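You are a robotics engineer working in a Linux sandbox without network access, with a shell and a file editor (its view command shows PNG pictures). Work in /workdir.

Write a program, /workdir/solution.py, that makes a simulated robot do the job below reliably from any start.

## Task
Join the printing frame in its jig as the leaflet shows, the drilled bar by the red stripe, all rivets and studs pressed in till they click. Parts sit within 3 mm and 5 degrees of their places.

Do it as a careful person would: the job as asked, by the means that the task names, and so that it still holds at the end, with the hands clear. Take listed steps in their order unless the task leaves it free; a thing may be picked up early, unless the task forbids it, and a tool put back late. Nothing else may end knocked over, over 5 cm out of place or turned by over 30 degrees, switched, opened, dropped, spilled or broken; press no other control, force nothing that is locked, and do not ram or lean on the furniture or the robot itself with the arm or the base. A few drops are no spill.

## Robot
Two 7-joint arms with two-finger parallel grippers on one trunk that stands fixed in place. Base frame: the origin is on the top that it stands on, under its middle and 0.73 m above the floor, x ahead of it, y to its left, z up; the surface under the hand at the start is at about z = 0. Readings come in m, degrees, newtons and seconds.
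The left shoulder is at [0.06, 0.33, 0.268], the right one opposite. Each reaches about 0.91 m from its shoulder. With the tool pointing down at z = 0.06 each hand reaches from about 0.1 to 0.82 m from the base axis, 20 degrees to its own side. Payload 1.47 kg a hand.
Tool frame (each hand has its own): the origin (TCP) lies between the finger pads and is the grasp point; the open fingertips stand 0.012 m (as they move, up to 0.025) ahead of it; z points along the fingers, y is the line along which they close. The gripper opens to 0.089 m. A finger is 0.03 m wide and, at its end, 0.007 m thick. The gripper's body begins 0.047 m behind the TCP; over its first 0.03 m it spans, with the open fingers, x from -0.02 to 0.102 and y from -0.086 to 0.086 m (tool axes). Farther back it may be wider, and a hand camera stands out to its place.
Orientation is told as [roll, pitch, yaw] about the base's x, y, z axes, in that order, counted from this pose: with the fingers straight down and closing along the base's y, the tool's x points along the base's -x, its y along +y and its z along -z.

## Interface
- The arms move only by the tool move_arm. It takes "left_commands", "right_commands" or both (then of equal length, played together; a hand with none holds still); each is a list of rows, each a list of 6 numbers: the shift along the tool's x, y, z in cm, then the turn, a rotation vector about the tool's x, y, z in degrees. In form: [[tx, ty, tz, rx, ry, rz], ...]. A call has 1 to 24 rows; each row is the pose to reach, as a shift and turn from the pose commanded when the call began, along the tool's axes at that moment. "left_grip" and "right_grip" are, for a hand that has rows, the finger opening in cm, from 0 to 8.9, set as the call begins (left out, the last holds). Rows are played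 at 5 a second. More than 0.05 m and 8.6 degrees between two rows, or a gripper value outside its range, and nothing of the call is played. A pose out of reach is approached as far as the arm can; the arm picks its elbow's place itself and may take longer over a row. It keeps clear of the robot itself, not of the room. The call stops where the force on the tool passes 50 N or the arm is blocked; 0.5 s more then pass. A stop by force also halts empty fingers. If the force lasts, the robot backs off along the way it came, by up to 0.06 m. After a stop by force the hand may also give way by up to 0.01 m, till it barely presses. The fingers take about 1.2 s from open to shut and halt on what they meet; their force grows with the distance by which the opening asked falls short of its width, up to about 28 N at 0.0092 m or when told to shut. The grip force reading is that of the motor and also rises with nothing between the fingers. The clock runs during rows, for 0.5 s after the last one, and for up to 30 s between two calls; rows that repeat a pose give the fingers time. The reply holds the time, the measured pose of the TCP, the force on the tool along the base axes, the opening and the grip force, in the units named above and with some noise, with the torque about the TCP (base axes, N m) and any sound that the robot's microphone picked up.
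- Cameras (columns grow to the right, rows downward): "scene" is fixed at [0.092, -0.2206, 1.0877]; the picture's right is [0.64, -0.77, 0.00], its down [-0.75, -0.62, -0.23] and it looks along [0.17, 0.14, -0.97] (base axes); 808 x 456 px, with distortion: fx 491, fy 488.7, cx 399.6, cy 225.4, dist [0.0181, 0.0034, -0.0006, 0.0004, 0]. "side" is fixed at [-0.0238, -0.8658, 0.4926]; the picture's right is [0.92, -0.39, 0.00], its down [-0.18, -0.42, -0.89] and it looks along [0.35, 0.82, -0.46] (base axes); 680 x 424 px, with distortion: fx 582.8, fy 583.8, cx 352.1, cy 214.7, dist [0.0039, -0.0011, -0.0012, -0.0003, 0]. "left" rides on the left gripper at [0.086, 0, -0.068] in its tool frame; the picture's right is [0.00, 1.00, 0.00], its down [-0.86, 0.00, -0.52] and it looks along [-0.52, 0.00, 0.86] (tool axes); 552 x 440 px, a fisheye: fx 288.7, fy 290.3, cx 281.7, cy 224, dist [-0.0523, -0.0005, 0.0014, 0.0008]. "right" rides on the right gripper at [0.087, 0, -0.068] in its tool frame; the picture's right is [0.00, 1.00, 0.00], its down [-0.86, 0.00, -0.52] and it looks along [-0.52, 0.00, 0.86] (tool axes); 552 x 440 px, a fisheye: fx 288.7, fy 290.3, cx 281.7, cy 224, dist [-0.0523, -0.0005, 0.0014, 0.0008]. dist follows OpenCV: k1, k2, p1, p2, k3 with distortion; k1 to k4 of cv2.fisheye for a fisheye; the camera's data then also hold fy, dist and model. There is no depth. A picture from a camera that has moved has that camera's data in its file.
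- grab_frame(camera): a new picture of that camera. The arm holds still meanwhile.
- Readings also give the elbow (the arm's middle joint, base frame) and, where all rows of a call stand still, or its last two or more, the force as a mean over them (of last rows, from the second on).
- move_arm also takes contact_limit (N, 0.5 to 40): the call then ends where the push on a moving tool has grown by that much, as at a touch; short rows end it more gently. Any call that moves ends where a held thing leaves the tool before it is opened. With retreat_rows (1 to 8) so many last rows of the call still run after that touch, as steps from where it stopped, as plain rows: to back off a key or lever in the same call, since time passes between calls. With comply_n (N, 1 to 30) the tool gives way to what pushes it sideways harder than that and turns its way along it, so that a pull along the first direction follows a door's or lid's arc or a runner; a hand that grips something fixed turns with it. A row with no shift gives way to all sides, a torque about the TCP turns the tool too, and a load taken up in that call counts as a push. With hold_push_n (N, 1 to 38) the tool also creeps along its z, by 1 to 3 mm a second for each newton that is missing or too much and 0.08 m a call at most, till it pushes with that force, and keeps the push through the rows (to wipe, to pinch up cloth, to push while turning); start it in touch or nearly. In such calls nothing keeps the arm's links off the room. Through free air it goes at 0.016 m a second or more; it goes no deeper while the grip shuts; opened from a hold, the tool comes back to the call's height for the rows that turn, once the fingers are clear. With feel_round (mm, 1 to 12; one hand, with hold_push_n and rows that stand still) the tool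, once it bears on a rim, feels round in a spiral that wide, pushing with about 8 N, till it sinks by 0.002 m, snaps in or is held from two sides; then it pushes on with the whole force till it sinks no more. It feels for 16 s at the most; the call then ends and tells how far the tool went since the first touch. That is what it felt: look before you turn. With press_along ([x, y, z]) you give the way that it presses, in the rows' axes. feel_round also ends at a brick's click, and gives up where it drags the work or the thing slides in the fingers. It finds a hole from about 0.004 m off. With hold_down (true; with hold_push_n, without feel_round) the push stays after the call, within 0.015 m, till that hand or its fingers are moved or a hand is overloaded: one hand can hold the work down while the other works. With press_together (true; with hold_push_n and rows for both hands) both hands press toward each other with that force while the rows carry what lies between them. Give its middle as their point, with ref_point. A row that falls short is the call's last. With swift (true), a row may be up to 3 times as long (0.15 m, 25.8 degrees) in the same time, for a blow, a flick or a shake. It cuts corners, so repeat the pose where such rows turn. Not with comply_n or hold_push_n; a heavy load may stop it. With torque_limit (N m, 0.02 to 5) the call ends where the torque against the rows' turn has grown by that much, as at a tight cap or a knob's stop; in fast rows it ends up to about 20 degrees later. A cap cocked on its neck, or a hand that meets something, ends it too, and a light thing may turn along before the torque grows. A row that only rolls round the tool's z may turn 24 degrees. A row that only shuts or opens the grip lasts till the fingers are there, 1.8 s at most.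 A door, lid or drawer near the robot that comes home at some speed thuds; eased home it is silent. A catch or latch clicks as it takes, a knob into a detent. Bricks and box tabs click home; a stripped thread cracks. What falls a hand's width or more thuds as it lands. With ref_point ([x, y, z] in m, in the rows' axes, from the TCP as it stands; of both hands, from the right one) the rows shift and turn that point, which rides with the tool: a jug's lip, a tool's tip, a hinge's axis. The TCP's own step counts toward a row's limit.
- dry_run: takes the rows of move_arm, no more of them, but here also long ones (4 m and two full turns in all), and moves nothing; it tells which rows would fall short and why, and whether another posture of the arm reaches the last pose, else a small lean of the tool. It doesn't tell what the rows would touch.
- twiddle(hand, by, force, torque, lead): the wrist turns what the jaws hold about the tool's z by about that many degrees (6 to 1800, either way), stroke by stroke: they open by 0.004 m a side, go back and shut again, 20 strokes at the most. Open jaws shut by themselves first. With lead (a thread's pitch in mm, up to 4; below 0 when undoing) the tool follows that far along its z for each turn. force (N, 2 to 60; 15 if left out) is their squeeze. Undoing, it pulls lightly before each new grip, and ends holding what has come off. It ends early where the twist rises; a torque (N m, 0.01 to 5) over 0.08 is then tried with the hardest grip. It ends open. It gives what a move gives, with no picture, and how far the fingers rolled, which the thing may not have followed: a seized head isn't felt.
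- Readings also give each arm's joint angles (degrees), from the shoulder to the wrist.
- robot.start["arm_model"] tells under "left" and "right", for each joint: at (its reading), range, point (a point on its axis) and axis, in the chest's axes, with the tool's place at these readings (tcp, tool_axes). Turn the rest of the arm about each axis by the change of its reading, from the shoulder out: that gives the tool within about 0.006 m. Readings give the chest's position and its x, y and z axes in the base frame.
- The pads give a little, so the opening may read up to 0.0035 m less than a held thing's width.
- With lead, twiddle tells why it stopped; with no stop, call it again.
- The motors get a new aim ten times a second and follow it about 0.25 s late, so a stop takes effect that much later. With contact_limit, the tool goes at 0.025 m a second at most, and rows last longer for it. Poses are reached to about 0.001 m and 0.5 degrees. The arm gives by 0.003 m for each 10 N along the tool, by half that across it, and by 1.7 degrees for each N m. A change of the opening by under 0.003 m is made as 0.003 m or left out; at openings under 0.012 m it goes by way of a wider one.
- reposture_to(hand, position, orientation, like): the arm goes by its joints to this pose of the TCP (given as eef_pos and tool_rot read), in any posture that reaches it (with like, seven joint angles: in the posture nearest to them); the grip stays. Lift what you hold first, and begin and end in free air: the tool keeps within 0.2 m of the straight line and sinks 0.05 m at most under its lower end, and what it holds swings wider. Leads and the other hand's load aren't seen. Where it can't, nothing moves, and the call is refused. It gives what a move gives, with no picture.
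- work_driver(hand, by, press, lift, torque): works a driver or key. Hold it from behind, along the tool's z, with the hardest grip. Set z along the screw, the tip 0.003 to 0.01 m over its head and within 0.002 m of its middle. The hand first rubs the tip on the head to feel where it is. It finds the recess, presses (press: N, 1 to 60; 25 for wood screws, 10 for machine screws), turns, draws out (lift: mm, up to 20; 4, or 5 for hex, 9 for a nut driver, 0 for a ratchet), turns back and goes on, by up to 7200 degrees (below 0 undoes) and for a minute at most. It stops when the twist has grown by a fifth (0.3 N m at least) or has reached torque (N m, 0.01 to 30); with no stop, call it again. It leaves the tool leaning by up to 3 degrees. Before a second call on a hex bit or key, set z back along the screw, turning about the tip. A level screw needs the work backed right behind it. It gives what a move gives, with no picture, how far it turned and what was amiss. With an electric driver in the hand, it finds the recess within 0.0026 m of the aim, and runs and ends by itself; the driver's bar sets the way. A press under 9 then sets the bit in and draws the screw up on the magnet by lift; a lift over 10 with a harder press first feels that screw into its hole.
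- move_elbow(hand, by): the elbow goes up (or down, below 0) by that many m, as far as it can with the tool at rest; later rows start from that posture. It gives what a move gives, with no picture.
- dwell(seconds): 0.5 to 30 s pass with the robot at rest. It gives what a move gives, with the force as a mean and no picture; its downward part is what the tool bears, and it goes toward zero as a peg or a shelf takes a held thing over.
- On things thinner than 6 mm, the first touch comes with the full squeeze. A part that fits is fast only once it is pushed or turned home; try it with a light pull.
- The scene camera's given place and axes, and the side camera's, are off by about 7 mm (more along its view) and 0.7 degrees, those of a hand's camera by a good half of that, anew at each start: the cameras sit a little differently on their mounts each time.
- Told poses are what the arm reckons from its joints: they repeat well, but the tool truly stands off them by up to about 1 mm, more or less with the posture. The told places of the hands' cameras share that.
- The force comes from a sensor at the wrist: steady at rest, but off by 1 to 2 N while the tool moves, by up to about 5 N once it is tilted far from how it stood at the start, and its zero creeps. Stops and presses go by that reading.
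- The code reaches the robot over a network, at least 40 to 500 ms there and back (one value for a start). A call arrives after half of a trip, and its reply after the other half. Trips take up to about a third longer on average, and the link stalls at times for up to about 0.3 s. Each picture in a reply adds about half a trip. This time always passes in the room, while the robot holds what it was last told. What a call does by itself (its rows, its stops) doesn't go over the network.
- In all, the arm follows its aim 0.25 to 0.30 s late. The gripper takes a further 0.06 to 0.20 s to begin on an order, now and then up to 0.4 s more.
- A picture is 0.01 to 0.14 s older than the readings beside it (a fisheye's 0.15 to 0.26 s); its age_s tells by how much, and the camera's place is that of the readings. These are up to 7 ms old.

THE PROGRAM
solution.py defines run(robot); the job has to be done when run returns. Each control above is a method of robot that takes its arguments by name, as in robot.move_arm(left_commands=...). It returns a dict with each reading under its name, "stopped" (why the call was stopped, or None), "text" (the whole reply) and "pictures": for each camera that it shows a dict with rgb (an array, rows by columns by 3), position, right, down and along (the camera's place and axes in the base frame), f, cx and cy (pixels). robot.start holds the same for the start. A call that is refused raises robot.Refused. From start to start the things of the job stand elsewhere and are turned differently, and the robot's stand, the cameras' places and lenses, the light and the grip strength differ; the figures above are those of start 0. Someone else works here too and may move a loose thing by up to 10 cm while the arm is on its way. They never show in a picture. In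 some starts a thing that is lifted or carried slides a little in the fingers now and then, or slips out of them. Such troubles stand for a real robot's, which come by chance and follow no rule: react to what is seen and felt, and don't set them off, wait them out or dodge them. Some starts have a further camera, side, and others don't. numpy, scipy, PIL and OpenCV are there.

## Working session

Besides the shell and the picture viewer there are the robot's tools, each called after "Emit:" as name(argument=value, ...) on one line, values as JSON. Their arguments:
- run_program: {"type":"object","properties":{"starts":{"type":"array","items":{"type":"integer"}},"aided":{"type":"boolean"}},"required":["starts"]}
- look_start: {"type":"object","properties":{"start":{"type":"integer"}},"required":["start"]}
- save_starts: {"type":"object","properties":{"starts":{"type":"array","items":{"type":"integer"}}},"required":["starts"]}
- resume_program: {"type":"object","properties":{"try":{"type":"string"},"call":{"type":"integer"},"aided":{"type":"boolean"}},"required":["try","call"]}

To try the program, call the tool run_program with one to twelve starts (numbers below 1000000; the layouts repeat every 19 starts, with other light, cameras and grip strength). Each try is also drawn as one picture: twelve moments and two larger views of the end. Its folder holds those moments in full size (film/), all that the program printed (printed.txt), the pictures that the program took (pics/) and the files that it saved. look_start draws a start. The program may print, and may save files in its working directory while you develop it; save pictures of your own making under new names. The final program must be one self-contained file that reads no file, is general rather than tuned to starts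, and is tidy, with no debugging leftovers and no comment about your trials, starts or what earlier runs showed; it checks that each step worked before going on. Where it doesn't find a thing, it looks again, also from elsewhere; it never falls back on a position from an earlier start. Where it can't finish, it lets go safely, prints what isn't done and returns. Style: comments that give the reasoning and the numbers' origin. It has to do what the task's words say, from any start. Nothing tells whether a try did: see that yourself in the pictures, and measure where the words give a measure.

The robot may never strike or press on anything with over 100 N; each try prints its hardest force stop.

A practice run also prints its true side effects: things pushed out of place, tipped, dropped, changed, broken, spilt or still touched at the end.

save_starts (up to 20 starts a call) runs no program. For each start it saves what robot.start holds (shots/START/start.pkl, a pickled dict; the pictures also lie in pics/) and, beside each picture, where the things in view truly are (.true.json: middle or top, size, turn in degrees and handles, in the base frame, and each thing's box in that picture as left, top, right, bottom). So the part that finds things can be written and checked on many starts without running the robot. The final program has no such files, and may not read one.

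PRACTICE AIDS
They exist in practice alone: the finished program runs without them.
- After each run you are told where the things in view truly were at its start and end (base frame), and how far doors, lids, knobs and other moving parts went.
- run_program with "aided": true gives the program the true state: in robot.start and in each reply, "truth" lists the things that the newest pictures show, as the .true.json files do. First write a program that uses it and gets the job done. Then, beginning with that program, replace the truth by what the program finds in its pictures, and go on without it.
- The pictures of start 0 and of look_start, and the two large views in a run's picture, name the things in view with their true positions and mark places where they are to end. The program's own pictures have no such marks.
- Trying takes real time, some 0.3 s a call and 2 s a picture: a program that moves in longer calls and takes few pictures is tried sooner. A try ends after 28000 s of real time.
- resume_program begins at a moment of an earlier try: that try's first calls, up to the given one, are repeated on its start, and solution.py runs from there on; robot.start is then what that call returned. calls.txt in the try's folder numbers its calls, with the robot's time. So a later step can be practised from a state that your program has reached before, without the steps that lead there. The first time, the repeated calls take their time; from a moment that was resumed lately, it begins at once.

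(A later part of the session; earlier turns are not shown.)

```bash
cd /workdir; cat dev/base.py dev/rec.py dev/e5.py dev/mk.sh dev/t11.py dev/t12.py; cat v/all.txt | head -150
```

```text
import sys,pickle,glob,json,os,time
_s=''.join(open(f).read() for f in sorted(glob.glob('/workdir/src/[a-y]*.py'))); open('/workdir/v/all_src.py','w').write(_s); exec(compile(_s,'/workdir/v/all_src.py','exec'))
np.set_printoptions(precision=4,suppress=True,linewidth=170)
def draw(view,things,k=2,crop=None,meas=True):
    im=np.clip(view.colour[:,:,::-1]*150,0,255).astype(np.uint8); im=cv2.resize(im,None,fx=k,fy=k,interpolation=cv2.INTER_CUBIC)
    for t in things:
        o=Outline(view,t,[u for u in things if u is not t]).measure(3)
        for p,h in zip(o.pixel,o.hits()):
            cv2.circle(im,tuple(np.round(((p+0.5)*k-0.5)*16).astype(int)),16,(0,255,0) if h>0.4 else (255,0,255),-1,cv2.LINE_AA,4)
    cs,_=cv2.findContours(cv2.resize(view.clear(),None,fx=k,fy=k).astype(np.uint8),cv2.RETR_LIST,cv2.CHAIN_APPROX_NONE); cv2.drawContours(im,cs,-1,(255,128,0),1)
    if crop is not None:
        P,s=crop; c=(view.project(np.array(P))+0.5)*k; im=cv2.getRectSubPix(im,(s,s),(float(c[0]),float(c[1])))
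    return im
def mosaic(ims,n,name='/workdir/v/a.png'):
    ims=list(ims)
    while len(ims)%n: ims.append(ims[0]*0)
    cv2.imwrite(name,np.vstack([np.hstack(ims[i:i+n]) for i in range(0,len(ims),n)]))
def dimfit(groups,fn,par,free,reaches=(8,6,4,3,3,3),cams=True):
    """groups: list of (thing, freedom, views, others); fits poses, camera mounts and shape parameters"""
    cl=list({id(v.camera):v.camera for g in groups for v in g[2]}.values()) if cams else []
    n=len(free)+6*len(groups)+6*len(cl)
    for reach in reaches:
        base=fn(**par); D=[[ (b.corners-a.corners)/0.01 for a,b in zip(base,fn(**{**par,k:par[k]+0.01}))] for k in free]
        H=np.zeros((n,n)); g=np.zeros(n); E=[]
        for gi,(t,fr,views,oth) in enumerate(groups):
            t.solids=base
            for v in views:
                o=Outline(v,t,oth).measure(reach)
                if not len(o.local): continue
                e,rate,w=o.errors(); J=np.zeros((len(e),n)); rl=rate@t.T[:3,:3]
                for si,s in enumerate(base):
                    m=o.solid==si
                    if not m.any(): continue
                    i0,i1=s.edges[o.edge[m],0],s.edges[o.edge[m],1]
                    f=(np.linalg.norm(o.local[m]-s.corners[i0],axis=1)/np.linalg.norm(s.corners[i1]-s.corners[i0],axis=1))[:,None]
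                    for k in range(len(free)): J[m,k]=((D[k][si][i0]*(1-f)+D[k][si][i1]*f)*rl[m]).sum(1)
                a=len(free)+6*gi; J[:,a:a+6]=np.hstack([rl,np.cross(o.local,rl)])*np.array(fr)
                if cams:
                    a=len(free)+6*len(groups)+6*[id(c) for c in cl].index(id(v.camera)); rc=rate@v.T[:3,:3]
                    J[:,a:a+6]=-np.hstack([rc,np.cross(apply(inv(v.T),w),rc)])
                W=o.weights(e,reach); H+=(J.T*W)@J; g+=(J.T*W)@e; E+=list(o.hits())
        H+=np.diag(np.r_[[0.3]*len(free),([4e4]*3+[100]*3)*(len(groups)+len(cl))]); x=np.linalg.solve(H,g)
        for k,name in enumerate(free): par[name]+=x[k]
        for gi,G in enumerate(groups): a=len(free)+6*gi; G[0].T=G[0].T@nudge(x[a:a+6])
        for ci,c in enumerate(cl): a=len(free)+6*len(groups)+6*ci; c.mount=c.mount@nudge(x[a:a+6])
    for G in groups: G[0].solids=fn(**par)
    print('hits %.2f'%np.mean(E),{k:round(float(v),2) for k,v in par.items()})
    return par
def tw(T): return np.r_[T[:3,3]*1000,Rotation.from_matrix(T[:3,:3]).as_rotvec(degrees=True)].round(2)
def load(run):
    D=pickle.load(open(glob.glob(f'/workdir/runs/{run}*/log.pkl')[0],'rb')); st=D['start']
    C={h:Camera(st['pictures'][h]['rgb']) for h in ('left','right')}; V=[]
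    def tool(r,h): return pose(r[h+'_eef_pos'],Rotation.from_euler('xyz',r[h+'_tool_rot'],degrees=True).as_matrix()@DOWN)
    M={h:inv(tool(st,h))@View(C[h],st['pictures'][h],None,0).told for h in C}
    for l in D['log']:
        h=l['cam']; p=dict(l['pic']); p['rgb']=cv2.imdecode(p['rgb'],1)
        if h not in C: V.append(p); continue
        v=View(C[h],p,None,l['read'][h+'_width']); v.tool=v.told@inv(M[h]); v.hand=h; v.truth=l['truth']; v.read=l['read']; v.n=l['n']; V.append(v)
    return st,C,V
def loadcal(n,run='007'):
    st,C,V=load(f'{run}_start{n}'); M,JT=pickle.load(open('/workdir/v/mounts.pkl','rb'))[n]
    for h in C: C[h].mount=M[h]
    return st,[v for v in V if v.hand=='left'],[v for v in V if v.hand=='right'],JT
SH={**BARS,**PINS,'jig':JIG,'board':RIVET_BOARD,'leaflet':LEAFLET}
def loadrun(run,ck=None):
    """views with calibrated cameras and the things of a checkpoint"""
    d=glob.glob(f'/workdir/runs/{run}*')[0]; st,C,V=load(run)
    cks=sorted(glob.glob(d+'/ck_*.pkl'),key=lambda f:int(f.split('_')[-1][:-4]))
    K=pickle.load(open(cks[-1] if ck is None else f'{d}/ck_{ck}.pkl' if isinstance(ck,int) else ck,'rb'))
    for h in C: C[h].mount=K['arms'][h]['mount']
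    up=lambda t: None if t is None else BACK_OF_TABLE if t=='back' else Thing(t[0],SH[t[0]],t[1])
    sc=Scene(); sc.jig,sc.board,sc.leaflet=up(K['jig']),up(K['board']),up(K['leaflet']); sc.loose=[up(t) for t in K['loose']]; sc.built={k:up(t) for k,t in K['built'].items()}
    return st,V,sc
def note(*a): print(*a)
class Fake:
    class Refused(Exception): pass
    def __init__(s,n): s.start=pickle.load(open(f'/workdir/shots/{n}/start.pkl','rb'))
def fakejob(n):
    job=Job(Fake(n)); sc=job.scene
    tr=json.load(open(glob.glob(f'/workdir/shots/{n}/**/*scene.true.json',recursive=True)[0]))['things']
    for f in glob.glob(f'/workdir/shots/{n}/**/*.true.json',recursive=True):
        tr+=[t for t in json.load(open(f))['things'] if not any(t['centre']==u['centre'] for u in tr)]
    job.truth=tr
    for t in tr:
        T=upright(*t['centre'][:2],0,t['yaw'])
        if 'jig' in t['name']: sc.jig=Thing('jig',JIG,T)
        if 'leaflet' in t['name']: sc.leaflet=Thing('leaflet',LEAFLET,T@pose((0,-0.096,0)))
        if 'rivet board' in t['name']: sc.board=Thing('board',RIVET_BOARD,T)
    for a in (job.left,job.right):
        T=looking_down((0.33,0.44*a.side,0.26),120*a.side); q=a.linkage.postures(T); a.q=q[a.strain(q).argmin()]; a.T=a.aim=T
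    return job


import pickle as _pk, time as _tm
class Recorder:
    """Development only: logs calls and keeps the pictures."""
    def __init__(s, robot, quiet=False):
        s.r=robot; s.start=robot.start; s.Refused=robot.Refused; s.log=[]; s.n=0; s.last=robot.start; s.t0=_tm.time(); s.lines=[]; s.quiet=quiet
    def say(s,*a):
        s.lines.append(' '.join(str(x) for x in a))
        if not s.quiet: print(*a)
    def __getattr__(s, name):
        def f(**kw):
            try: r=getattr(s.r,name)(**kw)
            except s.Refused as e:
                s.say('  [refused %s: %s]'%(name,e)); raise
            s.n+=1
            if name=='grab_frame':
                c=kw['camera']; p=dict(r['pictures'][c]); p['rgb']=cv2.imencode('.png',p['rgb'])[1]
                s.log.append(dict(n=s.n,cam=c,pic=p,truth=r.get('truth'),read={k:v for k,v in s.last.items() if k not in('pictures','text','truth','arm_model')}))
                s.say('  [%d picture %d %s]'%(s.n,len(s.log)-1,c))
            elif 'left_eef_pos' in r:
                s.last=r; h=kw.get('hand') or ('left' if 'left_commands' in kw else 'right')
                extra=[l.replace('the force on the tool changed by as much as was asked; the commanded pose now lies on the row\'s line, as far along as the tool got','touch') for l in r['text'].split('\n') if not re.match(r'(t:|left_|right_|chest|left joints|right joints)',l)]
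                opt={k:(np.round(v,2).tolist()) for k,v in kw.items() if k not in('hand','position','orientation','left_commands','right_commands','like')}
                dq=' dq=%.0f'%np.abs(np.array(kw['like'])-r[h+'_joint angles']).max() if 'like' in kw else ''
                s.say('  [%d %s %s t=%.0f/%.0f p=%s r=%s F=%s w=%.1f/%.0f q=%s%s %s %s]'%(s.n,name[:4],h[0],r['t'],_tm.time()-s.t0,np.round(np.array(r[h+'_eef_pos'])*1000,1).tolist(),r[h+'_tool_rot'],r[h+'_ft_force'],r[h+'_width']*1000,r[h+'_finger_force'],np.round(r[h+'_joint angles']).astype(int).tolist(),dq,opt or '',' | '.join(extra)))
            return r
        return f
    def save(s):
        _pk.dump(dict(start=s.start,log=s.log),open('log.pkl','wb')); open('trace.txt','w').write('\n'.join(s.lines)+'\n')


def tw(T): return np.r_[T[:3,3]*1000,Rotation.from_matrix(T[:3,:3]).as_rotvec(degrees=True)].round(1).tolist()
def note(*a): REC.say('  #',*a); print('#',REC.n,*a)
def checkpoint(job,tag):
    st=dict(scene={k:(v if k not in('loose','built') and v is None else None) for k,v in vars(job.scene).items()})
    pk=lambda t: None if t is None else (t.kind,t.T) if t is not BACK_OF_TABLE else 'back'
    sc=job.scene
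    st=dict(jig=pk(sc.jig),board=pk(sc.board),leaflet=pk(sc.leaflet),loose=[pk(t) for t in sc.loose],built={k:pk(t) for k,t in sc.built.items()},
        arms={a.name:dict(mount=a.camera.mount,grey=a.camera.grey,aim=a.aim,load=pk(a.load),told_mount=a.told_mount) for a in (job.left,job.right)})
    _pk.dump(st,open('ck_%d.pkl'%REC.n,'wb')); note('checkpoint',tag)
def restore(job,path):
    st=_pk.load(open(path,'rb')); S={**BARS,**PINS,'jig':JIG,'board':RIVET_BOARD,'leaflet':LEAFLET}
    up=lambda t: None if t is None else BACK_OF_TABLE if t=='back' else Thing(t[0],S[t[0]],t[1])
    sc=job.scene; sc.jig,sc.board,sc.leaflet=up(st['jig']),up(st['board']),up(st['leaflet']); sc.loose=[up(t) for t in st['loose']]; sc.built={k:up(t) for k,t in st['built'].items()}
    for a in (job.left,job.right):
        d=st['arms'][a.name]; a.camera.mount,a.camera.grey,a.aim,a.load,a.told_mount=d['mount'],d['grey'],d['aim'],up(d['load']),d['told_mount']
def run(robot):
    global REC
    REC=Recorder(robot,True)
    try: go(REC)
    finally: REC.save()
_line=Arm.line
def line(self,T,*a,**k):
    r=_line(self,T,*a,**k); REC.lines[-1]+=' err=%s'%np.r_[(self.T[:3,3]-self.aim[:3,3])*1000,Rotation.from_matrix(self.T[:3,:3]@self.aim[:3,:3].T).as_rotvec(degrees=True)].round(1).tolist(); return r
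Arm.line=line
def go(robot):
    job=Job(robot)
    views=job.get_bearings(job.left)+job.get_bearings(job.right); job.scene.leaflet=find_leaflet(views) or BACK_OF_TABLE
    job.survey_pins(); job.survey_bars()
    note([(t.kind,tw(t.T)) for t in job.scene.things()])
    checkpoint(job,'surveyed')
    for name in list(STEPS)[:4]:
        note('==',name)
        arm=job.pick_bar(name); job.set_bar(arm,name); checkpoint(job,name)
    job.close_up_frame(); checkpoint(job,'closed')
    for name in list(STEPS)[4:]:
        note('==',name)
        arm=job.pick_pin(name); job.set_pin(arm,name); checkpoint(job,name); job.press_pin(arm,name); checkpoint(job,name)
cd /workdir; cat src/[a-y]*.py dev/rec.py dev/$1.py > solution.py; python -m pyflakes solution.py 2>/dev/null | grep -v "imported but"; python -c "import ast;ast.parse(open('solution.py').read())"
exec(open('/workdir/dev/base.py').read())
DEBUG=True
st,V,sc=loadrun('009')
views=V[-3:]; P=np.array([0.296,-0.212,0.008])
known=[sc.jig,sc.board,sc.leaflet,*sc.built.values()]
t0=time.time();pins=loose_pins(views,'rivet',known,[(at-0.04,at+0.04) for at in P[:2]],4); print(time.time()-t0)
ims=[draw(v,pins,k=3,crop=(P,450)) for v in views]
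views=V[11:14]
known=[sc.jig,sc.board,sc.leaflet]+[t for t in loadrun('009',54)[2].loose[:3]]
t0=time.time();pins=loose_pins(views,'rivet',known,((0.12, 0.55), (-0.6, -0.1)),4);print(time.time()-t0)
ims+=[draw(v,pins,k=2,crop=((0.33,-0.33,0),600)) for v in views]
mosaic([cv2.resize(i,(500,500)) for i in ims],3)
for n in (12,15,9,17):
    st,L,R,JT=loadcal(n); print('==',n,[(t['centre'],t['tilt']) for t in st['truth'] if 'push' in t['name']])
    t=[t for t in st['truth'] if 'leaflet' in t['name']][0]
    views=R[5:8]; board=find_board(views); known=[Thing('jig',JIG,JT['right'] if isinstance(JT,dict) else JT),board,Thing('leaflet',LEAFLET,upright(*t['centre'][:2],0,t['yaw'])@pose((0,-0.096,0)))]
    known+=pins_in_holes(views,apply(board.T,np.array(BOARD_HOLES)*MM),known)
    t0=time.time();pins=loose_pins(views,'rivet',known,((0.12, 0.55), (-0.6, -0.1)),4);print(len(pins),len(known)-3,time.time()-t0)
exec(open('/workdir/dev/base.py').read())
job=fakejob(0); sc=job.scene
for name in list(STEPS)[:4]: sc.built[name]=Thing(STEPS[name][0],BARS[STEPS[name][0]],sc.place(name))
rng=np.random.default_rng(0)
for name in list(STEPS)[4:8]:
  for yaw in range(0,360,60):
    d=rot(Z,yaw)@rot(Y,12)@X
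    pin=pin_at('rivet',np.array([0.3,-0.21,0.0087]),d); sc.loose=[pin]
    t0=time.time(); best=job.plan_pin(job.right,pin,name)
    if not best: print(name,yaw,'none',time.time()-t0); continue
    (T,op),chain=best; load=pin.at(inv(T)@pin.T); p=job.plan_set_pin(job.right,load,sc.place(name),chain[0])
    print(name,yaw,'load',tw(load.T)[:3],(-load.T[:3,2]).round(2),round(op,3),chain[1].round(),'| %.1f'%p[0],tw(p[1][0])[[2,5]],p[1][1][1].round(),'%.1fs'%(time.time()-t0))
print(pin.corners()[:,2].min())
== 0 ['scene', 'right', 'left', 'side'] [0.3885, 0.0508, 0.306] [-0.1, -0.1, -0.1] [0.3583, -0.2931, 0.3389] [0.0, 0.0, -0.1] [0.0, -0.0002, 0.2679] [1.0, -0.0004, 0.0] [ 0.092  -0.2206  1.0877] 288.7 (440, 552, 3)
    black push rivet [0.271, -0.378, 0.028] [0.016, 0.016, 0.031] -90.0 0
    black push rivet [0.296, -0.227, 0.007] [0.016, 0.016, 0.031] 63.0 78
    black push rivet [0.297, -0.196, 0.007] [0.016, 0.016, 0.031] 35.0 78
    black push rivet [0.373, -0.432, 0.008] [0.016, 0.016, 0.031] -67.0 92
    drilled long bar [0.31, 0.322, 0.021] [0.26, 0.026, 0.024] -2.0 0
    frame jig [0.308, -0.011, 0.015] [0.3, 0.25, 0.03] -90.0 0
    frame leaflet [0.578, 0.023, 0.133] [0.42, 0.193, 0.265] -91.0 0
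    plain long bar [0.305, 0.206, 0.021] [0.26, 0.026, 0.024] -2.0 0
    red register stud [0.401, -0.378, 0.036] [0.02, 0.02, 0.034] -90.0 0
    red register stud [0.401, -0.318, 0.036] [0.02, 0.02, 0.034] -90.0 0
    rivet board [0.336, -0.348, 0.017] [0.14, 0.22, 0.033] -90.0 0
    short bar [0.307, 0.264, 0.021] [0.21, 0.026, 0.024] -2.0 0
    short bar [0.356, 0.383, 0.021] [0.21, 0.026, 0.024] 176.0 0
    timber board [0.312, 0.293, 0.009] [0.23, 0.28, 0.017] -92.0 0
== 1 ['scene', 'right', 'left', 'side'] [0.4617, -0.033, 0.3233] [0.0, 0.0, 0.0] [0.4193, -0.4299, 0.2771] [0.0, 0.0, -0.1] [-0.0001, 0.0, 0.2679] [1.0, 0.0, 0.0] [-0.0246  0.0368  1.0463] 288.7 (440, 552, 3)
    black push rivet [0.289, -0.249, 0.007] [0.016, 0.016, 0.031] 169.0 78
    black push rivet [0.351, -0.25, 0.007] [0.016, 0.016, 0.031] 177.0 78
    black push rivet [0.356, -0.479, 0.016] [0.016, 0.016, 0.031] 104.0 78
    black push rivet [0.405, -0.467, 0.028] [0.016, 0.016, 0.031] -120.0 0
    drilled long bar [0.297, 0.265, 0.021] [0.26, 0.026, 0.024] 178.0 0
    frame jig [0.358, -0.061, 0.015] [0.3, 0.25, 0.03] -90.0 0
    frame leaflet [0.635, -0.005, 0.133] [0.42, 0.193, 0.265] -89.0 0
    plain long bar [0.316, 0.153, 0.021] [0.26, 0.026, 0.024] 6.0 0
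    red register stud [0.461, -0.499, 0.036] [0.02, 0.02, 0.034] -120.0 0
    red register stud [0.491, -0.447, 0.036] [0.02, 0.02, 0.034] -120.0 0
    rivet board [0.419, -0.441, 0.017] [0.14, 0.22, 0.033] -120.0 0
    short bar [0.31, 0.211, 0.021] [0.21, 0.026, 0.024] 6.0 0
    short bar [0.319, 0.35, 0.021] [0.21, 0.026, 0.024] 2.0 0
    timber board [0.31, 0.24, 0.009] [0.23, 0.28, 0.017] -84.0 0
== 2 ['scene', 'right', 'left', 'side'] [0.4618, 0.032, 0.3203] [-0.1, -0.1, -0.1] [0.4, -0.4982, 0.3495] [0.0, -0.2, 0.0] [0.0001, 0.0002, 0.2679] [1.0, 0.0, 0.0] [0.0615 0.0051 1.0863] 288.7 (440, 552, 3)
    black push rivet [0.309, -0.253, 0.007] [0.016, 0.016, 0.031] 25.0 78
    black push rivet [0.357, -0.472, 0.016] [0.016, 0.016, 0.031] -34.0 78
    black push rivet [0.372, -0.239, 0.007] [0.016, 0.016, 0.031] -50.0 78
    black push rivet [0.404, -0.455, 0.028] [0.016, 0.016, 0.031] -120.0 0
    drilled long bar [0.304, 0.257, 0.021] [0.26, 0.026, 0.024] 2.0 0
    frame jig [0.358, -0.061, 0.015] [0.3, 0.25, 0.03] -90.0 0
    frame leaflet [0.63, -0.075, 0.133] [0.42, 0.193, 0.265] -99.0 0
    plain long bar [0.308, 0.141, 0.021] [0.26, 0.026, 0.024] 2.0 0
    red register stud [0.46, -0.487, 0.036] [0.02, 0.02, 0.034] -120.0 0
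    red register stud [0.49, -0.435, 0.036] [0.02, 0.02, 0.034] -120.0 0
    rivet board [0.418, -0.429, 0.017] [0.14, 0.22, 0.033] -120.0 0
    short bar [0.306, 0.199, 0.021] [0.21, 0.026, 0.024] 2.0 0
    short bar [0.344, 0.359, 0.018] [0.21, 0.026, 0.024] 16.0 12
    timber board [0.308, 0.228, 0.009] [0.23, 0.28, 0.017] -88.0 0
== 3 ['scene', 'right', 'left', 'side'] [0.4627, 0.0123, 0.25] [0.0, 0.0, 0.0] [0.3709, -0.3744, 0.3479] [0.1, 0.0, -0.1] [-0.0, 0.0001, 0.268] [1.0, 0.0, 0.0] [0.0445 0.0355 1.0941] 288.7 (440, 552, 3)
    black push rivet [0.244, -0.415, 0.007] [0.016, 0.016, 0.031] 64.0 78
    black push rivet [0.244, -0.283, 0.028] [0.016, 0.016, 0.031] -91.0 0
    black push rivet [0.309, -0.285, 0.028] [0.016, 0.016, 0.031] -91.0 0
    black push rivet [0.313, -0.429, 0.007] [0.016, 0.016, 0.031] 74.0 78
    drilled long bar [0.32, 0.32, 0.021] [0.26, 0.026, 0.024] 5.0 0
    frame jig [0.315, -0.047, 0.015] [0.3, 0.25, 0.03] -76.0 0
    frame leaflet [0.595, 0.0, 0.133] [0.42, 0.193, 0.265] -92.0 0
    plain long bar [0.289, 0.19, 0.021] [0.26, 0.026, 0.024] 10.0 0
    red register stud [0.372, -0.346, 0.036] [0.02, 0.02, 0.034] -91.0 0
    red register stud [0.374, -0.286, 0.036] [0.02, 0.02, 0.034] -91.0 0
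    rivet board [0.308, -0.315, 0.017] [0.14, 0.22, 0.033] -91.0 0
    short bar [0.268, 0.407, 0.02] [0.21, 0.026, 0.024] 16.0 17
    short bar [0.324, 0.262, 0.021] [0.21, 0.026, 0.024] 5.0 0
    timber board [0.325, 0.291, 0.009] [0.23, 0.28, 0.017] -85.0 0
== 4 ['scene', 'right', 'left', 'side'] [0.3888, 0.0456, 0.2809] [0.0, 0.0, -0.1] [0.362, -0.2885, 0.332] [0.0, 0.0, -0.1] [-0.0, 0.0001, 0.2681] [1.0, -0.0004, 0.0] [-0.0716 -0.1247  1.0727] 288.7 (440, 552, 3)
    black push rivet [0.296, -0.376, 0.028] [0.016, 0.016, 0.031] -70.0 0
    black push rivet [0.311, -0.272, 0.007] [0.016, 0.016, 0.031] -76.0 78
    black push rivet [0.366, -0.449, 0.016] [0.016, 0.016, 0.031] -167.0 78
    black push rivet [0.376, -0.537, 0.007] [0.016, 0.016, 0.031] 50.0 78
    drilled long bar [0.347, 0.3, 0.021] [0.26, 0.026, 0.024] -24.0 0
    frame jig [0.358, -0.061, 0.015] [0.3, 0.25, 0.03] -90.0 0
    frame leaflet [0.628, -0.041, 0.133] [0.42, 0.193, 0.265] -90.0 0
    plain long bar [0.301, 0.194, 0.021] [0.26, 0.026, 0.024] -24.0 0
    red register stud [0.418, -0.332, 0.036] [0.02, 0.02, 0.034] -70.0 0
    red register stud [0.438, -0.388, 0.036] [0.02, 0.02, 0.034] -70.0 0
    rivet board [0.367, -0.382, 0.017] [0.14, 0.22, 0.033] -70.0 0
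    short bar [0.324, 0.247, 0.021] [0.21, 0.026, 0.024] -24.0 0
    short bar [0.371, 0.353, 0.021] [0.21, 0.026, 0.024] -24.0 0
    timber board [0.338, 0.272, 0.009] [0.23, 0.28, 0.017] -114.0 0
== 5 ['scene', 'right', 'left', 'side'] [0.38, 0.0955, 0.3403] [0.0, 0.0, 0.0] [0.4401, -0.2822, 0.2534] [0.0, 0.0, -0.1] [-0.0001, 0.0001, 0.2679] [1.0, -0.0004, 0.0] [-0.0445  0.0059  1.0891] 288.7 (440, 552, 3)
    black push rivet [0.256, -0.246, 0.028] [0.016, 0.016, 0.031] -84.0 0
    black push rivet [0.266, -0.409, 0.007] [0.016, 0.016, 0.031] 123.0 78
    black push rivet [0.298, -0.168, 0.013] [0.016, 0.016, 0.031] 119.0 114
    black push rivet [0.302, -0.328, 0.016] [0.016, 0.016, 0.031] 141.0 78
    drilled long bar [0.282, 0.313, 0.021] [0.26, 0.026, 0.024] 5.0 0
    frame jig [0.308, -0.011, 0.015] [0.3, 0.25, 0.03] -90.0 0
    frame leaflet [0.585, -0.051, 0.133] [0.42, 0.193, 0.265] -90.0 0
    plain long bar [0.292, 0.197, 0.021] [0.26, 0.026, 0.024] 5.0 0
    red register stud [0.385, -0.233, 0.036] [0.02, 0.02, 0.034] -84.0 0
    red register stud [0.391, -0.292, 0.036] [0.02, 0.02, 0.034] -84.0 0
    rivet board [0.323, -0.269, 0.017] [0.14, 0.22, 0.033] -84.0 0
    short bar [0.287, 0.255, 0.021] [0.21, 0.026, 0.024] 5.0 0
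    short bar [0.311, 0.416, 0.019] [0.21, 0.026, 0.024] 36.0 8
    timber board [0.287, 0.284, 0.009] [0.23, 0.28, 0.017] -85.0 0
== 6 ['scene', 'right', 'left', 'side'] [0.463, 0.0047, 0.3327] [0.0, 0.1, 0.0] [0.4639, -0.4416, 0.2428] [0.0, 0.0, 0.0] [0.0002, -0.0001, 0.268] [1.0, -0.0004, 0.0] [ 0.0331 -0.0438  1.0787] 288.7 (440, 552, 3)
    black push rivet [0.321, -0.252, 0.007] [0.016, 0.016, 0.031] -80.0 78
    black push rivet [0.344, -0.454, 0.007] [0.016, 0.016, 0.031] -119.0 78
    black push rivet [0.345, -0.335, 0.028] [0.016, 0.016, 0.031] -91.0 0
    black push rivet [0.409, -0.396, 0.028] [0.016, 0.016, 0.031] -91.0 0
    drilled long bar [0.3, 0.302, 0.021] [0.26, 0.026, 0.024] -13.0 0
    frame jig [0.358, -0.061, 0.015] [0.3, 0.25, 0.03] -90.0 0
    frame leaflet [0.606, -0.034, 0.133] [0.42, 0.193, 0.265] -90.0 0
    plain long bar [0.291, 0.182, 0.021] [0.26, 0.026, 0.024] -17.0 0
    red register stud [0.474, -0.396, 0.036] [0.02, 0.02, 0.034] -91.0 0
    red register stud [0.475, -0.336, 0.036] [0.02, 0.02, 0.034] -91.0 0
    rivet board [0.41, -0.366, 0.017] [0.14, 0.22, 0.033] -91.0 0
    short bar [0.309, 0.238, 0.021] [0.21, 0.026, 0.024] -17.0 0
    short bar [0.343, 0.348, 0.021] [0.21, 0.026, 0.024] -17.0 0
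    timber board [0.32, 0.264, 0.009] [0.23, 0.28, 0.017] -107.0 0
== 7 ['scene', 'right', 'left', 'side'] [0.3908, -0.0295, 0.3092] [0.0, 0.0, 0.1] [0.2294, -0.6928, 0.2696] [0.0, 0.0, 0.0] [-0.0, 0.0001, 0.268] [1.0, 0.0, 0.0] [ 0.5203 -0.229   1.1718] 288.7 (440, 552, 3)
    black push rivet [0.327, -0.455, 0.028] [0.016, 0.016, 0.031] -90.0 0
    black push rivet [0.328, -0.395, 0.028] [0.016, 0.016, 0.031] -90.0 0
    black push rivet [0.392, -0.456, 0.028] [0.016, 0.016, 0.031] -90.0 0
    black push rivet [0.392, -0.236, 0.007] [0.016, 0.016, 0.031] 30.0 78
    drilled long bar [0.329, 0.3, 0.021] [0.26, 0.026, 0.024] 9.0 0
    frame jig [0.308, -0.055, 0.015] [0.3, 0.25, 0.03] -10.0 0
    frame leaflet [0.641, -0.019, 0.133] [0.42, 0.193, 0.265] -85.0 0
    plain long bar [0.346, 0.185, 0.021] [0.26, 0.026, 0.024] 9.0 0
    red register stud [0.457, -0.456, 0.036] [0.02, 0.02, 0.034] -90.0 0
    red register stud [0.458, -0.396, 0.036] [0.02, 0.02, 0.034] -90.0 0
    rivet board [0.392, -0.426, 0.017] [0.14, 0.22, 0.033] -90.0 0
    short bar [0.32, 0.357, 0.021] [0.21, 0.026, 0.024] 9.0 0
    short bar [0.338, 0.242, 0.021] [0.21, 0.026, 0.024] 9.0 0
    timber board [0.336, 0.272, 0.009] [0.23, 0.28, 0.017] -81.0 0
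== 8 ['scene', 'right', 'left', 'side'] [0.4625, -0.02, 0.3278] [0.0, 0.0, 0.0] [0.419, -0.331, 0.2778] [0.0, 0.0, 0.0] [0.0001, 0.0001, 0.2681] [1.0, 0.0, 0.0] [0.3277 0.0434 1.0866] 288.7 (440, 552, 3)
    black push rivet [0.293, -0.331, 0.028] [0.016, 0.016, 0.031] -90.0 0
    black push rivet [0.331, -0.454, 0.007] [0.016, 0.016, 0.031] -101.0 78
    black push rivet [0.349, -0.268, 0.007] [0.016, 0.016, 0.031] -178.0 78
    black push rivet [0.376, -0.456, 0.016] [0.016, 0.016, 0.031] -73.0 180
    drilled long bar [0.325, 0.303, 0.021] [0.26, 0.026, 0.024] -1.0 0
    frame jig [0.358, -0.061, 0.015] [0.3, 0.25, 0.03] -90.0 0
    frame leaflet [0.615, -0.081, 0.133] [0.42, 0.193, 0.265] -96.0 0
    plain long bar [0.324, 0.187, 0.021] [0.26, 0.026, 0.024] -1.0 0
    red register stud [0.423, -0.391, 0.036] [0.02, 0.02, 0.034] -90.0 0
    red register stud [0.423, -0.331, 0.036] [0.02, 0.02, 0.034] -90.0 0
    rivet board [0.358, -0.361, 0.017] [0.14, 0.22, 0.033] -90.0 0
    short bar [0.325, 0.245, 0.021] [0.21, 0.026, 0.024] -1.0 0
    short bar [0.326, 0.361, 0.021] [0.21, 0.026, 0.024] -1.0 0
== 9 ['scene', 'right', 'left', 'side'] [0.382, 0.0898, 0.3454] [0.1, 0.0, 0.1] [0.3665, -0.2825, 0.3496] [0.0, 0.0, -0.1] [-0.0001, 0.0, 0.2679] [1.0, -0.0004, 0.0] [ 0.1633 -0.1313  1.047 ] 288.7 (440, 552, 3)
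    black push rivet [0.285, -0.167, 0.016] [0.016, 0.016, 0.031] 155.0 180
    black push rivet [0.301, -0.33, 0.012] [0.016, 0.016, 0.031] -105.0 110
    black push rivet [0.345, -0.227, 0.028] [0.016, 0.016, 0.031] -89.0 0
    black push rivet [0.397, -0.364, 0.007] [0.016, 0.016, 0.031] 134.0 78
    drilled long bar [0.299, 0.342, 0.021] [0.26, 0.026, 0.024] 10.0 0
    frame jig [0.338, -0.009, 0.015] [0.3, 0.25, 0.03] -173.0 0
    frame leaflet [0.637, 0.031, 0.133] [0.42, 0.193, 0.265] -96.0 0
    plain long bar [0.32, 0.228, 0.021] [0.26, 0.026, 0.024] 10.0 0
    red register stud [0.41, -0.225, 0.036] [0.02, 0.02, 0.034] -89.0 0
    red register stud [0.411, -0.285, 0.036] [0.02, 0.02, 0.034] -89.0 0
    rivet board [0.346, -0.257, 0.017] [0.14, 0.22, 0.033] -89.0 0
    short bar [0.289, 0.399, 0.021] [0.21, 0.026, 0.024] 10.0 0
    short bar [0.309, 0.285, 0.021] [0.21, 0.026, 0.024] 10.0 0
    timber board [0.307, 0.314, 0.009] [0.23, 0.28, 0.017] -80.0 0
== 10 ['scene', 'right', 'left', 'side'] [0.462, 0.0222, 0.2912] [0.0, 0.2, 0.1] [0.428, -0.4229, 0.2787] [0.0, 0.0, 0.0] [0.0001, -0.0001, 0.2679] [1.0, 0.0, 0.0] [0.004  0.0038 1.0377] 288.7 (440, 552, 3)
```

```bash
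cd /workdir; sed -n 150,300p v/all.txt | cut -c1-110; cat runs/009_start0/printed.txt | tail -70
```

```text
== 10 ['scene', 'right', 'left', 'side'] [0.462, 0.0222, 0.2912] [0.0, 0.2, 0.1] [0.428, -0.4229, 0.2787] [0.0
    black push rivet [0.322, -0.237, 0.007] [0.016, 0.016, 0.031] 103.0 78
    black push rivet [0.364, -0.411, 0.028] [0.016, 0.016, 0.031] -105.0 0
    black push rivet [0.394, -0.271, 0.007] [0.016, 0.016, 0.031] -24.0 78
    black push rivet [0.427, -0.428, 0.028] [0.016, 0.016, 0.031] -105.0 0
    drilled long bar [0.372, 0.271, 0.021] [0.26, 0.026, 0.024] -2.0 0
    frame jig [0.358, -0.061, 0.015] [0.3, 0.25, 0.03] -90.0 0
    frame leaflet [0.64, -0.051, 0.133] [0.42, 0.193, 0.265] -90.0 0
    plain long bar [0.348, 0.15, 0.021] [0.26, 0.026, 0.024] 173.0 0
    red register stud [0.489, -0.445, 0.036] [0.02, 0.02, 0.034] -105.0 0
    red register stud [0.505, -0.387, 0.036] [0.02, 0.02, 0.034] -105.0 0
    rivet board [0.435, -0.399, 0.017] [0.14, 0.22, 0.033] -105.0 0
    short bar [0.314, 0.367, 0.019] [0.21, 0.026, 0.024] -172.0 17
    short bar [0.369, 0.213, 0.021] [0.21, 0.026, 0.024] -2.0 0
    timber board [0.373, 0.242, 0.009] [0.23, 0.28, 0.017] -92.0 0
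== 11 ['scene', 'right', 'left', 'side'] [0.4904, -0.0134, 0.2878] [0.0, -0.1, 0.0] [0.3615, -0.2892, 0.3126] 
    black push rivet [0.292, -0.304, 0.028] [0.016, 0.016, 0.031] -104.0 0
    black push rivet [0.298, -0.402, 0.016] [0.016, 0.016, 0.031] 143.0 78
    black push rivet [0.328, -0.442, 0.007] [0.016, 0.016, 0.031] 35.0 78
    black push rivet [0.365, -0.228, 0.007] [0.016, 0.016, 0.031] 132.0 78
    drilled long bar [0.34, 0.259, 0.021] [0.26, 0.026, 0.024] 5.0 0
    frame jig [0.358, -0.061, 0.015] [0.3, 0.25, 0.03] -90.0 0
    frame leaflet [0.629, -0.118, 0.133] [0.42, 0.193, 0.265] -95.0 0
    plain long bar [0.35, 0.144, 0.021] [0.26, 0.026, 0.024] 5.0 0
    red register stud [0.404, -0.392, 0.036] [0.02, 0.02, 0.034] -104.0 0
    red register stud [0.418, -0.334, 0.036] [0.02, 0.02, 0.034] -104.0 0
    rivet board [0.348, -0.348, 0.017] [0.14, 0.22, 0.033] -104.0 0
    short bar [0.301, 0.333, 0.021] [0.21, 0.026, 0.024] 2.0 0
    short bar [0.345, 0.201, 0.021] [0.21, 0.026, 0.024] 5.0 0
    timber board [0.346, 0.231, 0.009] [0.23, 0.28, 0.017] -85.0 0
== 12 ['scene', 'right', 'left', 'side'] [0.4623, 0.0161, 0.3401] [0.0, 0.0, -0.1] [0.379, -0.2656, 0.3474] [0
    black push rivet [0.257, -0.406, 0.007] [0.016, 0.016, 0.031] -115.0 78
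    black push rivet [0.259, -0.222, 0.007] [0.016, 0.016, 0.031] -166.0 78
    black push rivet [0.351, -0.383, 0.016] [0.016, 0.016, 0.031] 179.0 78
    black push rivet [0.361, -0.225, 0.007] [0.016, 0.016, 0.031] 43.0 78
    drilled long bar [0.289, 0.311, 0.021] [0.26, 0.026, 0.024] -2.0 0
    frame jig [0.308, -0.011, 0.015] [0.3, 0.25, 0.03] -90.0 0
    frame leaflet [0.594, -0.005, 0.133] [0.42, 0.193, 0.265] -96.0 0
    plain long bar [0.285, 0.195, 0.021] [0.26, 0.026, 0.024] -2.0 0
    red register stud [0.394, -0.354, 0.036] [0.02, 0.02, 0.034] -94.0 0
    red register stud [0.397, -0.295, 0.036] [0.02, 0.02, 0.034] -94.0 0
    rivet board [0.331, -0.32, 0.017] [0.14, 0.22, 0.033] -94.0 0
    short bar [0.257, 0.434, 0.013] [0.21, 0.026, 0.024] 180.0 90
    short bar [0.287, 0.253, 0.021] [0.21, 0.026, 0.024] -2.0 0
== 13 ['scene', 'right', 'left', 'side'] [0.4518, 0.1003, 0.2799] [0.0, 0.0, 0.0] [0.3377, -0.3163, 0.3398] [-
    black push rivet [0.255, -0.197, 0.007] [0.016, 0.016, 0.031] -94.0 78
    black push rivet [0.272, -0.342, 0.028] [0.016, 0.016, 0.031] -119.0 0
    black push rivet [0.298, -0.191, 0.007] [0.016, 0.016, 0.031] 80.0 78
    black push rivet [0.329, -0.374, 0.028] [0.016, 0.016, 0.031] -119.0 0
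    drilled long bar [0.292, 0.341, 0.021] [0.26, 0.026, 0.024] 9.0 0
    frame jig [0.308, -0.011, 0.015] [0.3, 0.25, 0.03] -90.0 0
    frame leaflet [0.591, 0.03, 0.133] [0.42, 0.193, 0.265] -84.0 0
    plain long bar [0.31, 0.226, 0.021] [0.26, 0.026, 0.024] 9.0 0
    red register stud [0.385, -0.406, 0.036] [0.02, 0.02, 0.034] -119.0 0
    red register stud [0.415, -0.354, 0.036] [0.02, 0.02, 0.034] -119.0 0
    rivet board [0.343, -0.348, 0.017] [0.14, 0.22, 0.033] -119.0 0
    short bar [0.283, 0.398, 0.021] [0.21, 0.026, 0.024] 9.0 0
    short bar [0.301, 0.284, 0.021] [0.21, 0.026, 0.024] 9.0 0
    timber board [0.299, 0.313, 0.009] [0.23, 0.28, 0.017] -81.0 0
== 14 ['scene', 'right', 'left', 'side'] [0.5187, 0.0072, 0.2654] [0.0, 0.1, 0.1] [0.4154, -0.4882, 0.276] [-0
    black push rivet [0.324, -0.414, 0.011] [0.016, 0.016, 0.031] -87.0 105
    black push rivet [0.333, -0.309, 0.028] [0.016, 0.016, 0.031] -89.0 0
    black push rivet [0.343, -0.478, 0.007] [0.016, 0.016, 0.031] -92.0 78
    black push rivet [0.378, -0.245, 0.007] [0.016, 0.016, 0.031] -135.0 78
    drilled long bar [0.348, 0.245, 0.021] [0.26, 0.026, 0.024] -4.0 0
    frame jig [0.318, -0.082, 0.015] [0.3, 0.25, 0.03] 92.0 0
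    frame leaflet [0.646, -0.033, 0.133] [0.42, 0.193, 0.265] -96.0 0
    plain long bar [0.341, 0.13, 0.021] [0.26, 0.026, 0.024] -4.0 0
    red register stud [0.463, -0.307, 0.036] [0.02, 0.02, 0.034] -89.0 0
    red register stud [0.464, -0.367, 0.036] [0.02, 0.02, 0.034] -89.0 0
    rivet board [0.399, -0.338, 0.017] [0.14, 0.22, 0.033] -89.0 0
    short bar [0.345, 0.187, 0.021] [0.21, 0.026, 0.024] -4.0 0
    short bar [0.352, 0.303, 0.021] [0.21, 0.026, 0.024] -4.0 0
    timber board [0.349, 0.216, 0.009] [0.23, 0.28, 0.017] -94.0 0
== 15 ['scene', 'right', 'left', 'side'] [0.5194, -0.0008, 0.2602] [0.0, 0.0, 0.0] [0.4338, -0.3619, 0.2477] [
    black push rivet [0.305, -0.297, 0.012] [0.016, 0.016, 0.031] 84.0 51
    black push rivet [0.316, -0.402, 0.028] [0.016, 0.016, 0.031] -81.0 0
    black push rivet [0.358, -0.434, 0.015] [0.016, 0.016, 0.031] -51.0 71
    black push rivet [0.389, -0.294, 0.016] [0.016, 0.016, 0.031] -17.0 78
    drilled long bar [0.305, 0.322, 0.021] [0.26, 0.026, 0.024] -1.0 0
    frame jig [0.281, -0.032, 0.015] [0.3, 0.25, 0.03] -108.0 0
    frame leaflet [0.579, 0.023, 0.133] [0.42, 0.193, 0.265] -92.0 0
    plain long bar [0.302, 0.206, 0.021] [0.26, 0.026, 0.024] -1.0 0
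    red register stud [0.435, -0.322, 0.036] [0.02, 0.02, 0.034] -81.0 0
    red register stud [0.444, -0.382, 0.036] [0.02, 0.02, 0.034] -81.0 0
    rivet board [0.375, -0.362, 0.017] [0.14, 0.22, 0.033] -81.0 0
    short bar [0.241, 0.417, 0.02] [0.21, 0.026, 0.024] 161.0 13
    short bar [0.338, 0.263, 0.021] [0.21, 0.026, 0.024] -2.0 0
    timber board [0.307, 0.293, 0.009] [0.23, 0.28, 0.017] -91.0 0
== 16 ['scene', 'right', 'left', 'side'] [0.3896, 0.0339, 0.3184] [0.0, 0.1, 0.0] [0.469, -0.312, 0.2504] [-0.
    black push rivet [0.285, -0.43, 0.007] [0.016, 0.016, 0.031] 22.0 78
    black push rivet [0.322, -0.284, 0.016] [0.016, 0.016, 0.031] 1.0 78
    black push rivet [0.339, -0.207, 0.007] [0.016, 0.016, 0.031] -89.0 78
    black push rivet [0.354, -0.386, 0.028] [0.016, 0.016, 0.031] -104.0 0
    drilled long bar [0.294, 0.341, 0.021] [0.26, 0.026, 0.024] -11.0 0
    frame jig [0.308, -0.011, 0.015] [0.3, 0.25, 0.03] -90.0 0
    frame leaflet [0.583, -0.016, 0.133] [0.42, 0.193, 0.265] -85.0 0
    plain long bar [0.272, 0.227, 0.021] [0.26, 0.026, 0.024] -11.0 0
    red register stud [0.417, -0.402, 0.036] [0.02, 0.02, 0.034] -104.0 0
    red register stud [0.432, -0.344, 0.036] [0.02, 0.02, 0.034] -104.0 0
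    rivet board [0.361, -0.357, 0.017] [0.14, 0.22, 0.033] -104.0 0
    short bar [0.283, 0.284, 0.021] [0.21, 0.026, 0.024] -11.0 0
    short bar [0.357, 0.412, 0.021] [0.21, 0.026, 0.024] -32.0 0
    timber board [0.291, 0.312, 0.009] [0.23, 0.28, 0.017] -101.0 0
== 17 ['scene', 'right', 'left', 'side'] [0.5659, 0.0342, 0.2522] [0.0, -0.1, 0.0] [0.4346, -0.3865, 0.3239] [
    black push rivet [0.26, -0.405, 0.011] [0.016, 0.016, 0.031] -124.0 105
    black push rivet [0.272, -0.208, 0.007] [0.016, 0.016, 0.031] 72.0 78
    black push rivet [0.313, -0.314, 0.028] [0.016, 0.016, 0.031] -118.0 0
    black push rivet [0.354, -0.436, 0.016] [0.016, 0.016, 0.031] 175.0 78
    drilled long bar [0.288, 0.337, 0.021] [0.26, 0.026, 0.024] -13.0 0
    frame jig [0.308, -0.011, 0.015] [0.3, 0.25, 0.03] -90.0 0
    frame leaflet [0.59, 0.021, 0.133] [0.42, 0.193, 0.265] -84.0 0
    plain long bar [0.263, 0.224, 0.021] [0.26, 0.026, 0.024] -13.0 0
    red register stud [0.4, -0.428, 0.036] [0.02, 0.02, 0.034] -118.0 0
    red register stud [0.428, -0.375, 0.036] [0.02, 0.02, 0.034] -118.0 0
    rivet board [0.357, -0.371, 0.017] [0.14, 0.22, 0.033] -118.0 0
    short bar [0.275, 0.281, 0.021] [0.21, 0.026, 0.024] -13.0 0
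    short bar [0.277, 0.418, 0.021] [0.21, 0.026, 0.024] -4.0 0
== 18 ['scene', 'right', 'left', 'side'] [0.3853, 0.0688, 0.2844] [0.0, 0.0, -0.1] [0.3738, -0.2739, 0.3352] [
    black push rivet [0.233, -0.381, 0.016] [0.016, 0.016, 0.031] 138.0 78
    black push rivet [0.258, -0.199, 0.007] [0.016, 0.016, 0.031] -44.0 78
    black push rivet [0.279, -0.386, 0.016] [0.016, 0.016, 0.031] -39.0 78
    black push rivet [0.286, -0.203, 0.007] [0.016, 0.016, 0.031] -134.0 78
    drilled long bar [0.291, 0.311, 0.021] [0.26, 0.026, 0.024] 5.0 0
    frame jig [0.308, -0.011, 0.015] [0.3, 0.25, 0.03] -90.0 0
    frame leaflet [0.588, 0.029, 0.133] [0.42, 0.193, 0.265] -82.0 0
    plain long bar [0.302, 0.196, 0.021] [0.26, 0.026, 0.024] 5.0 0
    red register stud [0.352, -0.354, 0.036] [0.02, 0.02, 0.034] -92.0 0
    red register stud [0.354, -0.294, 0.036] [0.02, 0.02, 0.034] -92.0 0
    rivet board [0.288, -0.322, 0.017] [0.14, 0.22, 0.033] -92.0 0
    short bar [0.296, 0.254, 0.021] [0.21, 0.026, 0.024] 5.0 0
    short bar [0.315, 0.413, 0.019] [0.21, 0.026, 0.024] -150.0 9
    timber board [0.297, 0.283, 0.009] [0.23, 0.28, 0.017] -85.0 0
# 73 == plain long bar
# 77 bar [-0.5, -0.9, 0.9, -0.6, 0.2, 0.0] support 0.93
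# 85 in hand [-0.5, -0.1, -0.5, 0.0, 0.3, -0.0] support 0.83
# 85 jig [-0.9, 0.1, 1.0, 0.2, 0.4, -0.0] support 0.77
# 87 down [0.1, -0.6, -1.4, 0.2, -0.2, 0.0]
# 88 slid [0.3, -0.8, -0.1, 0.2, -0.1, 0.0]
# 92 jig [-0.9, -0.3, 0.4, 0.1, 0.0, 0.0] support 0.80
# 92 built [-0.9, -0.9, -0.0, 0.0, -0.0, -0.1] support 0.85
# 92 checkpoint plain long bar
# 92 == first short bar
# 96 bar [-0.2, -1.0, 0.6, 0.2, 0.1, -0.1] support 0.93
# 106 in hand [-0.2, -0.0, -0.4, -0.0, 0.1, 0.1] support 0.69
# 106 jig [-1.0, 0.9, -0.2, -0.1, -0.3, 0.0] support 0.82
# 108 down [0.1, -1.5, -1.1, 0.1, 0.0, 0.0]
# 109 slid [0.3, -0.2, 1.1, 0.1, 0.0, 0.0]
# 113 jig [-1.2, 1.1, -0.2, -0.0, -0.2, 0.0] support 0.84
# 113 built [0.9, 1.0, 0.0, -0.0, -0.0, 0.0] support 0.87
# 113 checkpoint first short bar
# 113 == second short bar
# 117 bar [-0.4, -0.8, 0.9, -0.2, 0.5, -0.1] support 0.94
# 125 in hand [0.1, -0.0, -0.9, -0.0, 0.4, 0.1] support 0.77
# 125 jig [-0.9, 0.7, 0.8, -0.0, -0.2, -0.1] support 0.88
# 127 down [0.3, -0.3, -0.5, -0.0, 0.1, -0.0]
# 128 slid [0.3, -0.3, -0.4, -0.1, 0.0, -0.0]
# 132 jig [-1.2, 0.6, 0.4, 0.2, 0.0, -0.1] support 0.80
# 132 built [0.1, 0.7, -0.0, 0.0, 0.0, 0.0] support 0.89
# 132 checkpoint second short bar
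# 136 jig [0.2, 0.9, 0.1, 0.1, 0.1, -0.1] support 0.77
# 138 closed 0.009358441873809303
# 140 checkpoint closed
# 140 == first rivet
# 150 board [0.2, -0.1, -0.3, -0.0, -0.0, -0.0]
# 150 pin [270.6, -377.9, 32.6] -> [270.7, -377.9, 33.4] [ 0. -0. -1.] [0.6 0. ]
# 150 grip [12.2, 0.0, 26.8] [0.34 0.   0.94] 0.026699999999999998
# 155 hover [0.1 0.2 0. ] [0.55 0.  ]
# 164 in hand [ 0.3 -0.   0.1] [0.0, -0.2, -0.0] [0.6  0.16]
# 164 jig [-0.6, 0.8, 0.0, -0.0, 0.0, -0.0] support 0.64
# 164 hole [-0.7  0.8  0. ] bar [0.1, 0.3, 0.0, 0.0, -0.0, 0.0] support 0.88
# 166 tip [  0.5  -0.2 -18.6] of 19.0
# 170 jig [-0.6, 0.6, -0.1, -0.1, 0.1, 0.0] support 0.69
# 170 hole [-0.8  0.7  0. ] bar [0.2, 0.2, 0.0, -0.0, 0.0, -0.0] support 0.77
# 170 stands [-0.1, 0.1, 1.7, -0.0, -0.1, -0.0] [0.47 0.  ]
# 170 checkpoint first rivet
# 174 jig [-0.2, 0.3, 0.4, -0.1, 0.1, -0.0] support 0.75
# 174 hole [-1.   0.4  0. ] bar [0.5, 0.0, -0.0, 0.0, -0.0, 0.0] support 0.87
# 176 touch [ 0.7 -0.2  1.6]
# 177 pressed [ 0.9 -0.1  1.6] [-0.7 -0.6  1.8]
# 178 pressed [ 0.9 -0.1  1.6] [-0.6 -0.5  1.7]
# 179 pressed [ 1.  -0.2  1.6] [-0.6 -0.4  1.7]
# 180 pressed [0.8 0.  1.6] [-0.7 -0.6  1.7]
# 181 pressed [0.8 0.1 0.1] [-14.  -10.7  36.8]
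# 184 checkpoint first rivet
# 184 == second rivet
# 193 board [-0.3, 0.4, -0.1, -0.1, 0.1, 0.0]
Traceback (most recent call last):
  File "solution.py", line 1779, in run
    try: go(REC)
         ~~^^^^^
  File "solution.py", line 1797, in go
    arm=job.pick_pin(name); job.set_pin(arm,name); checkpoint(job,name); job.press_pin(arm,name); checkpoint(job,name)
  File "solution.py", line 1621, in pick_pin
    pin, views = self.inspect_pin(arm, pin)
                 ~~~~~~~~~~~~~~~~^^^^^^^^^^
  File "solution.py", line 1547, in inspect_pin
    raise Trouble("a %s isn't where it was" % pin.kind)
<run_path>.Trouble: a rivet isn't where it was
```

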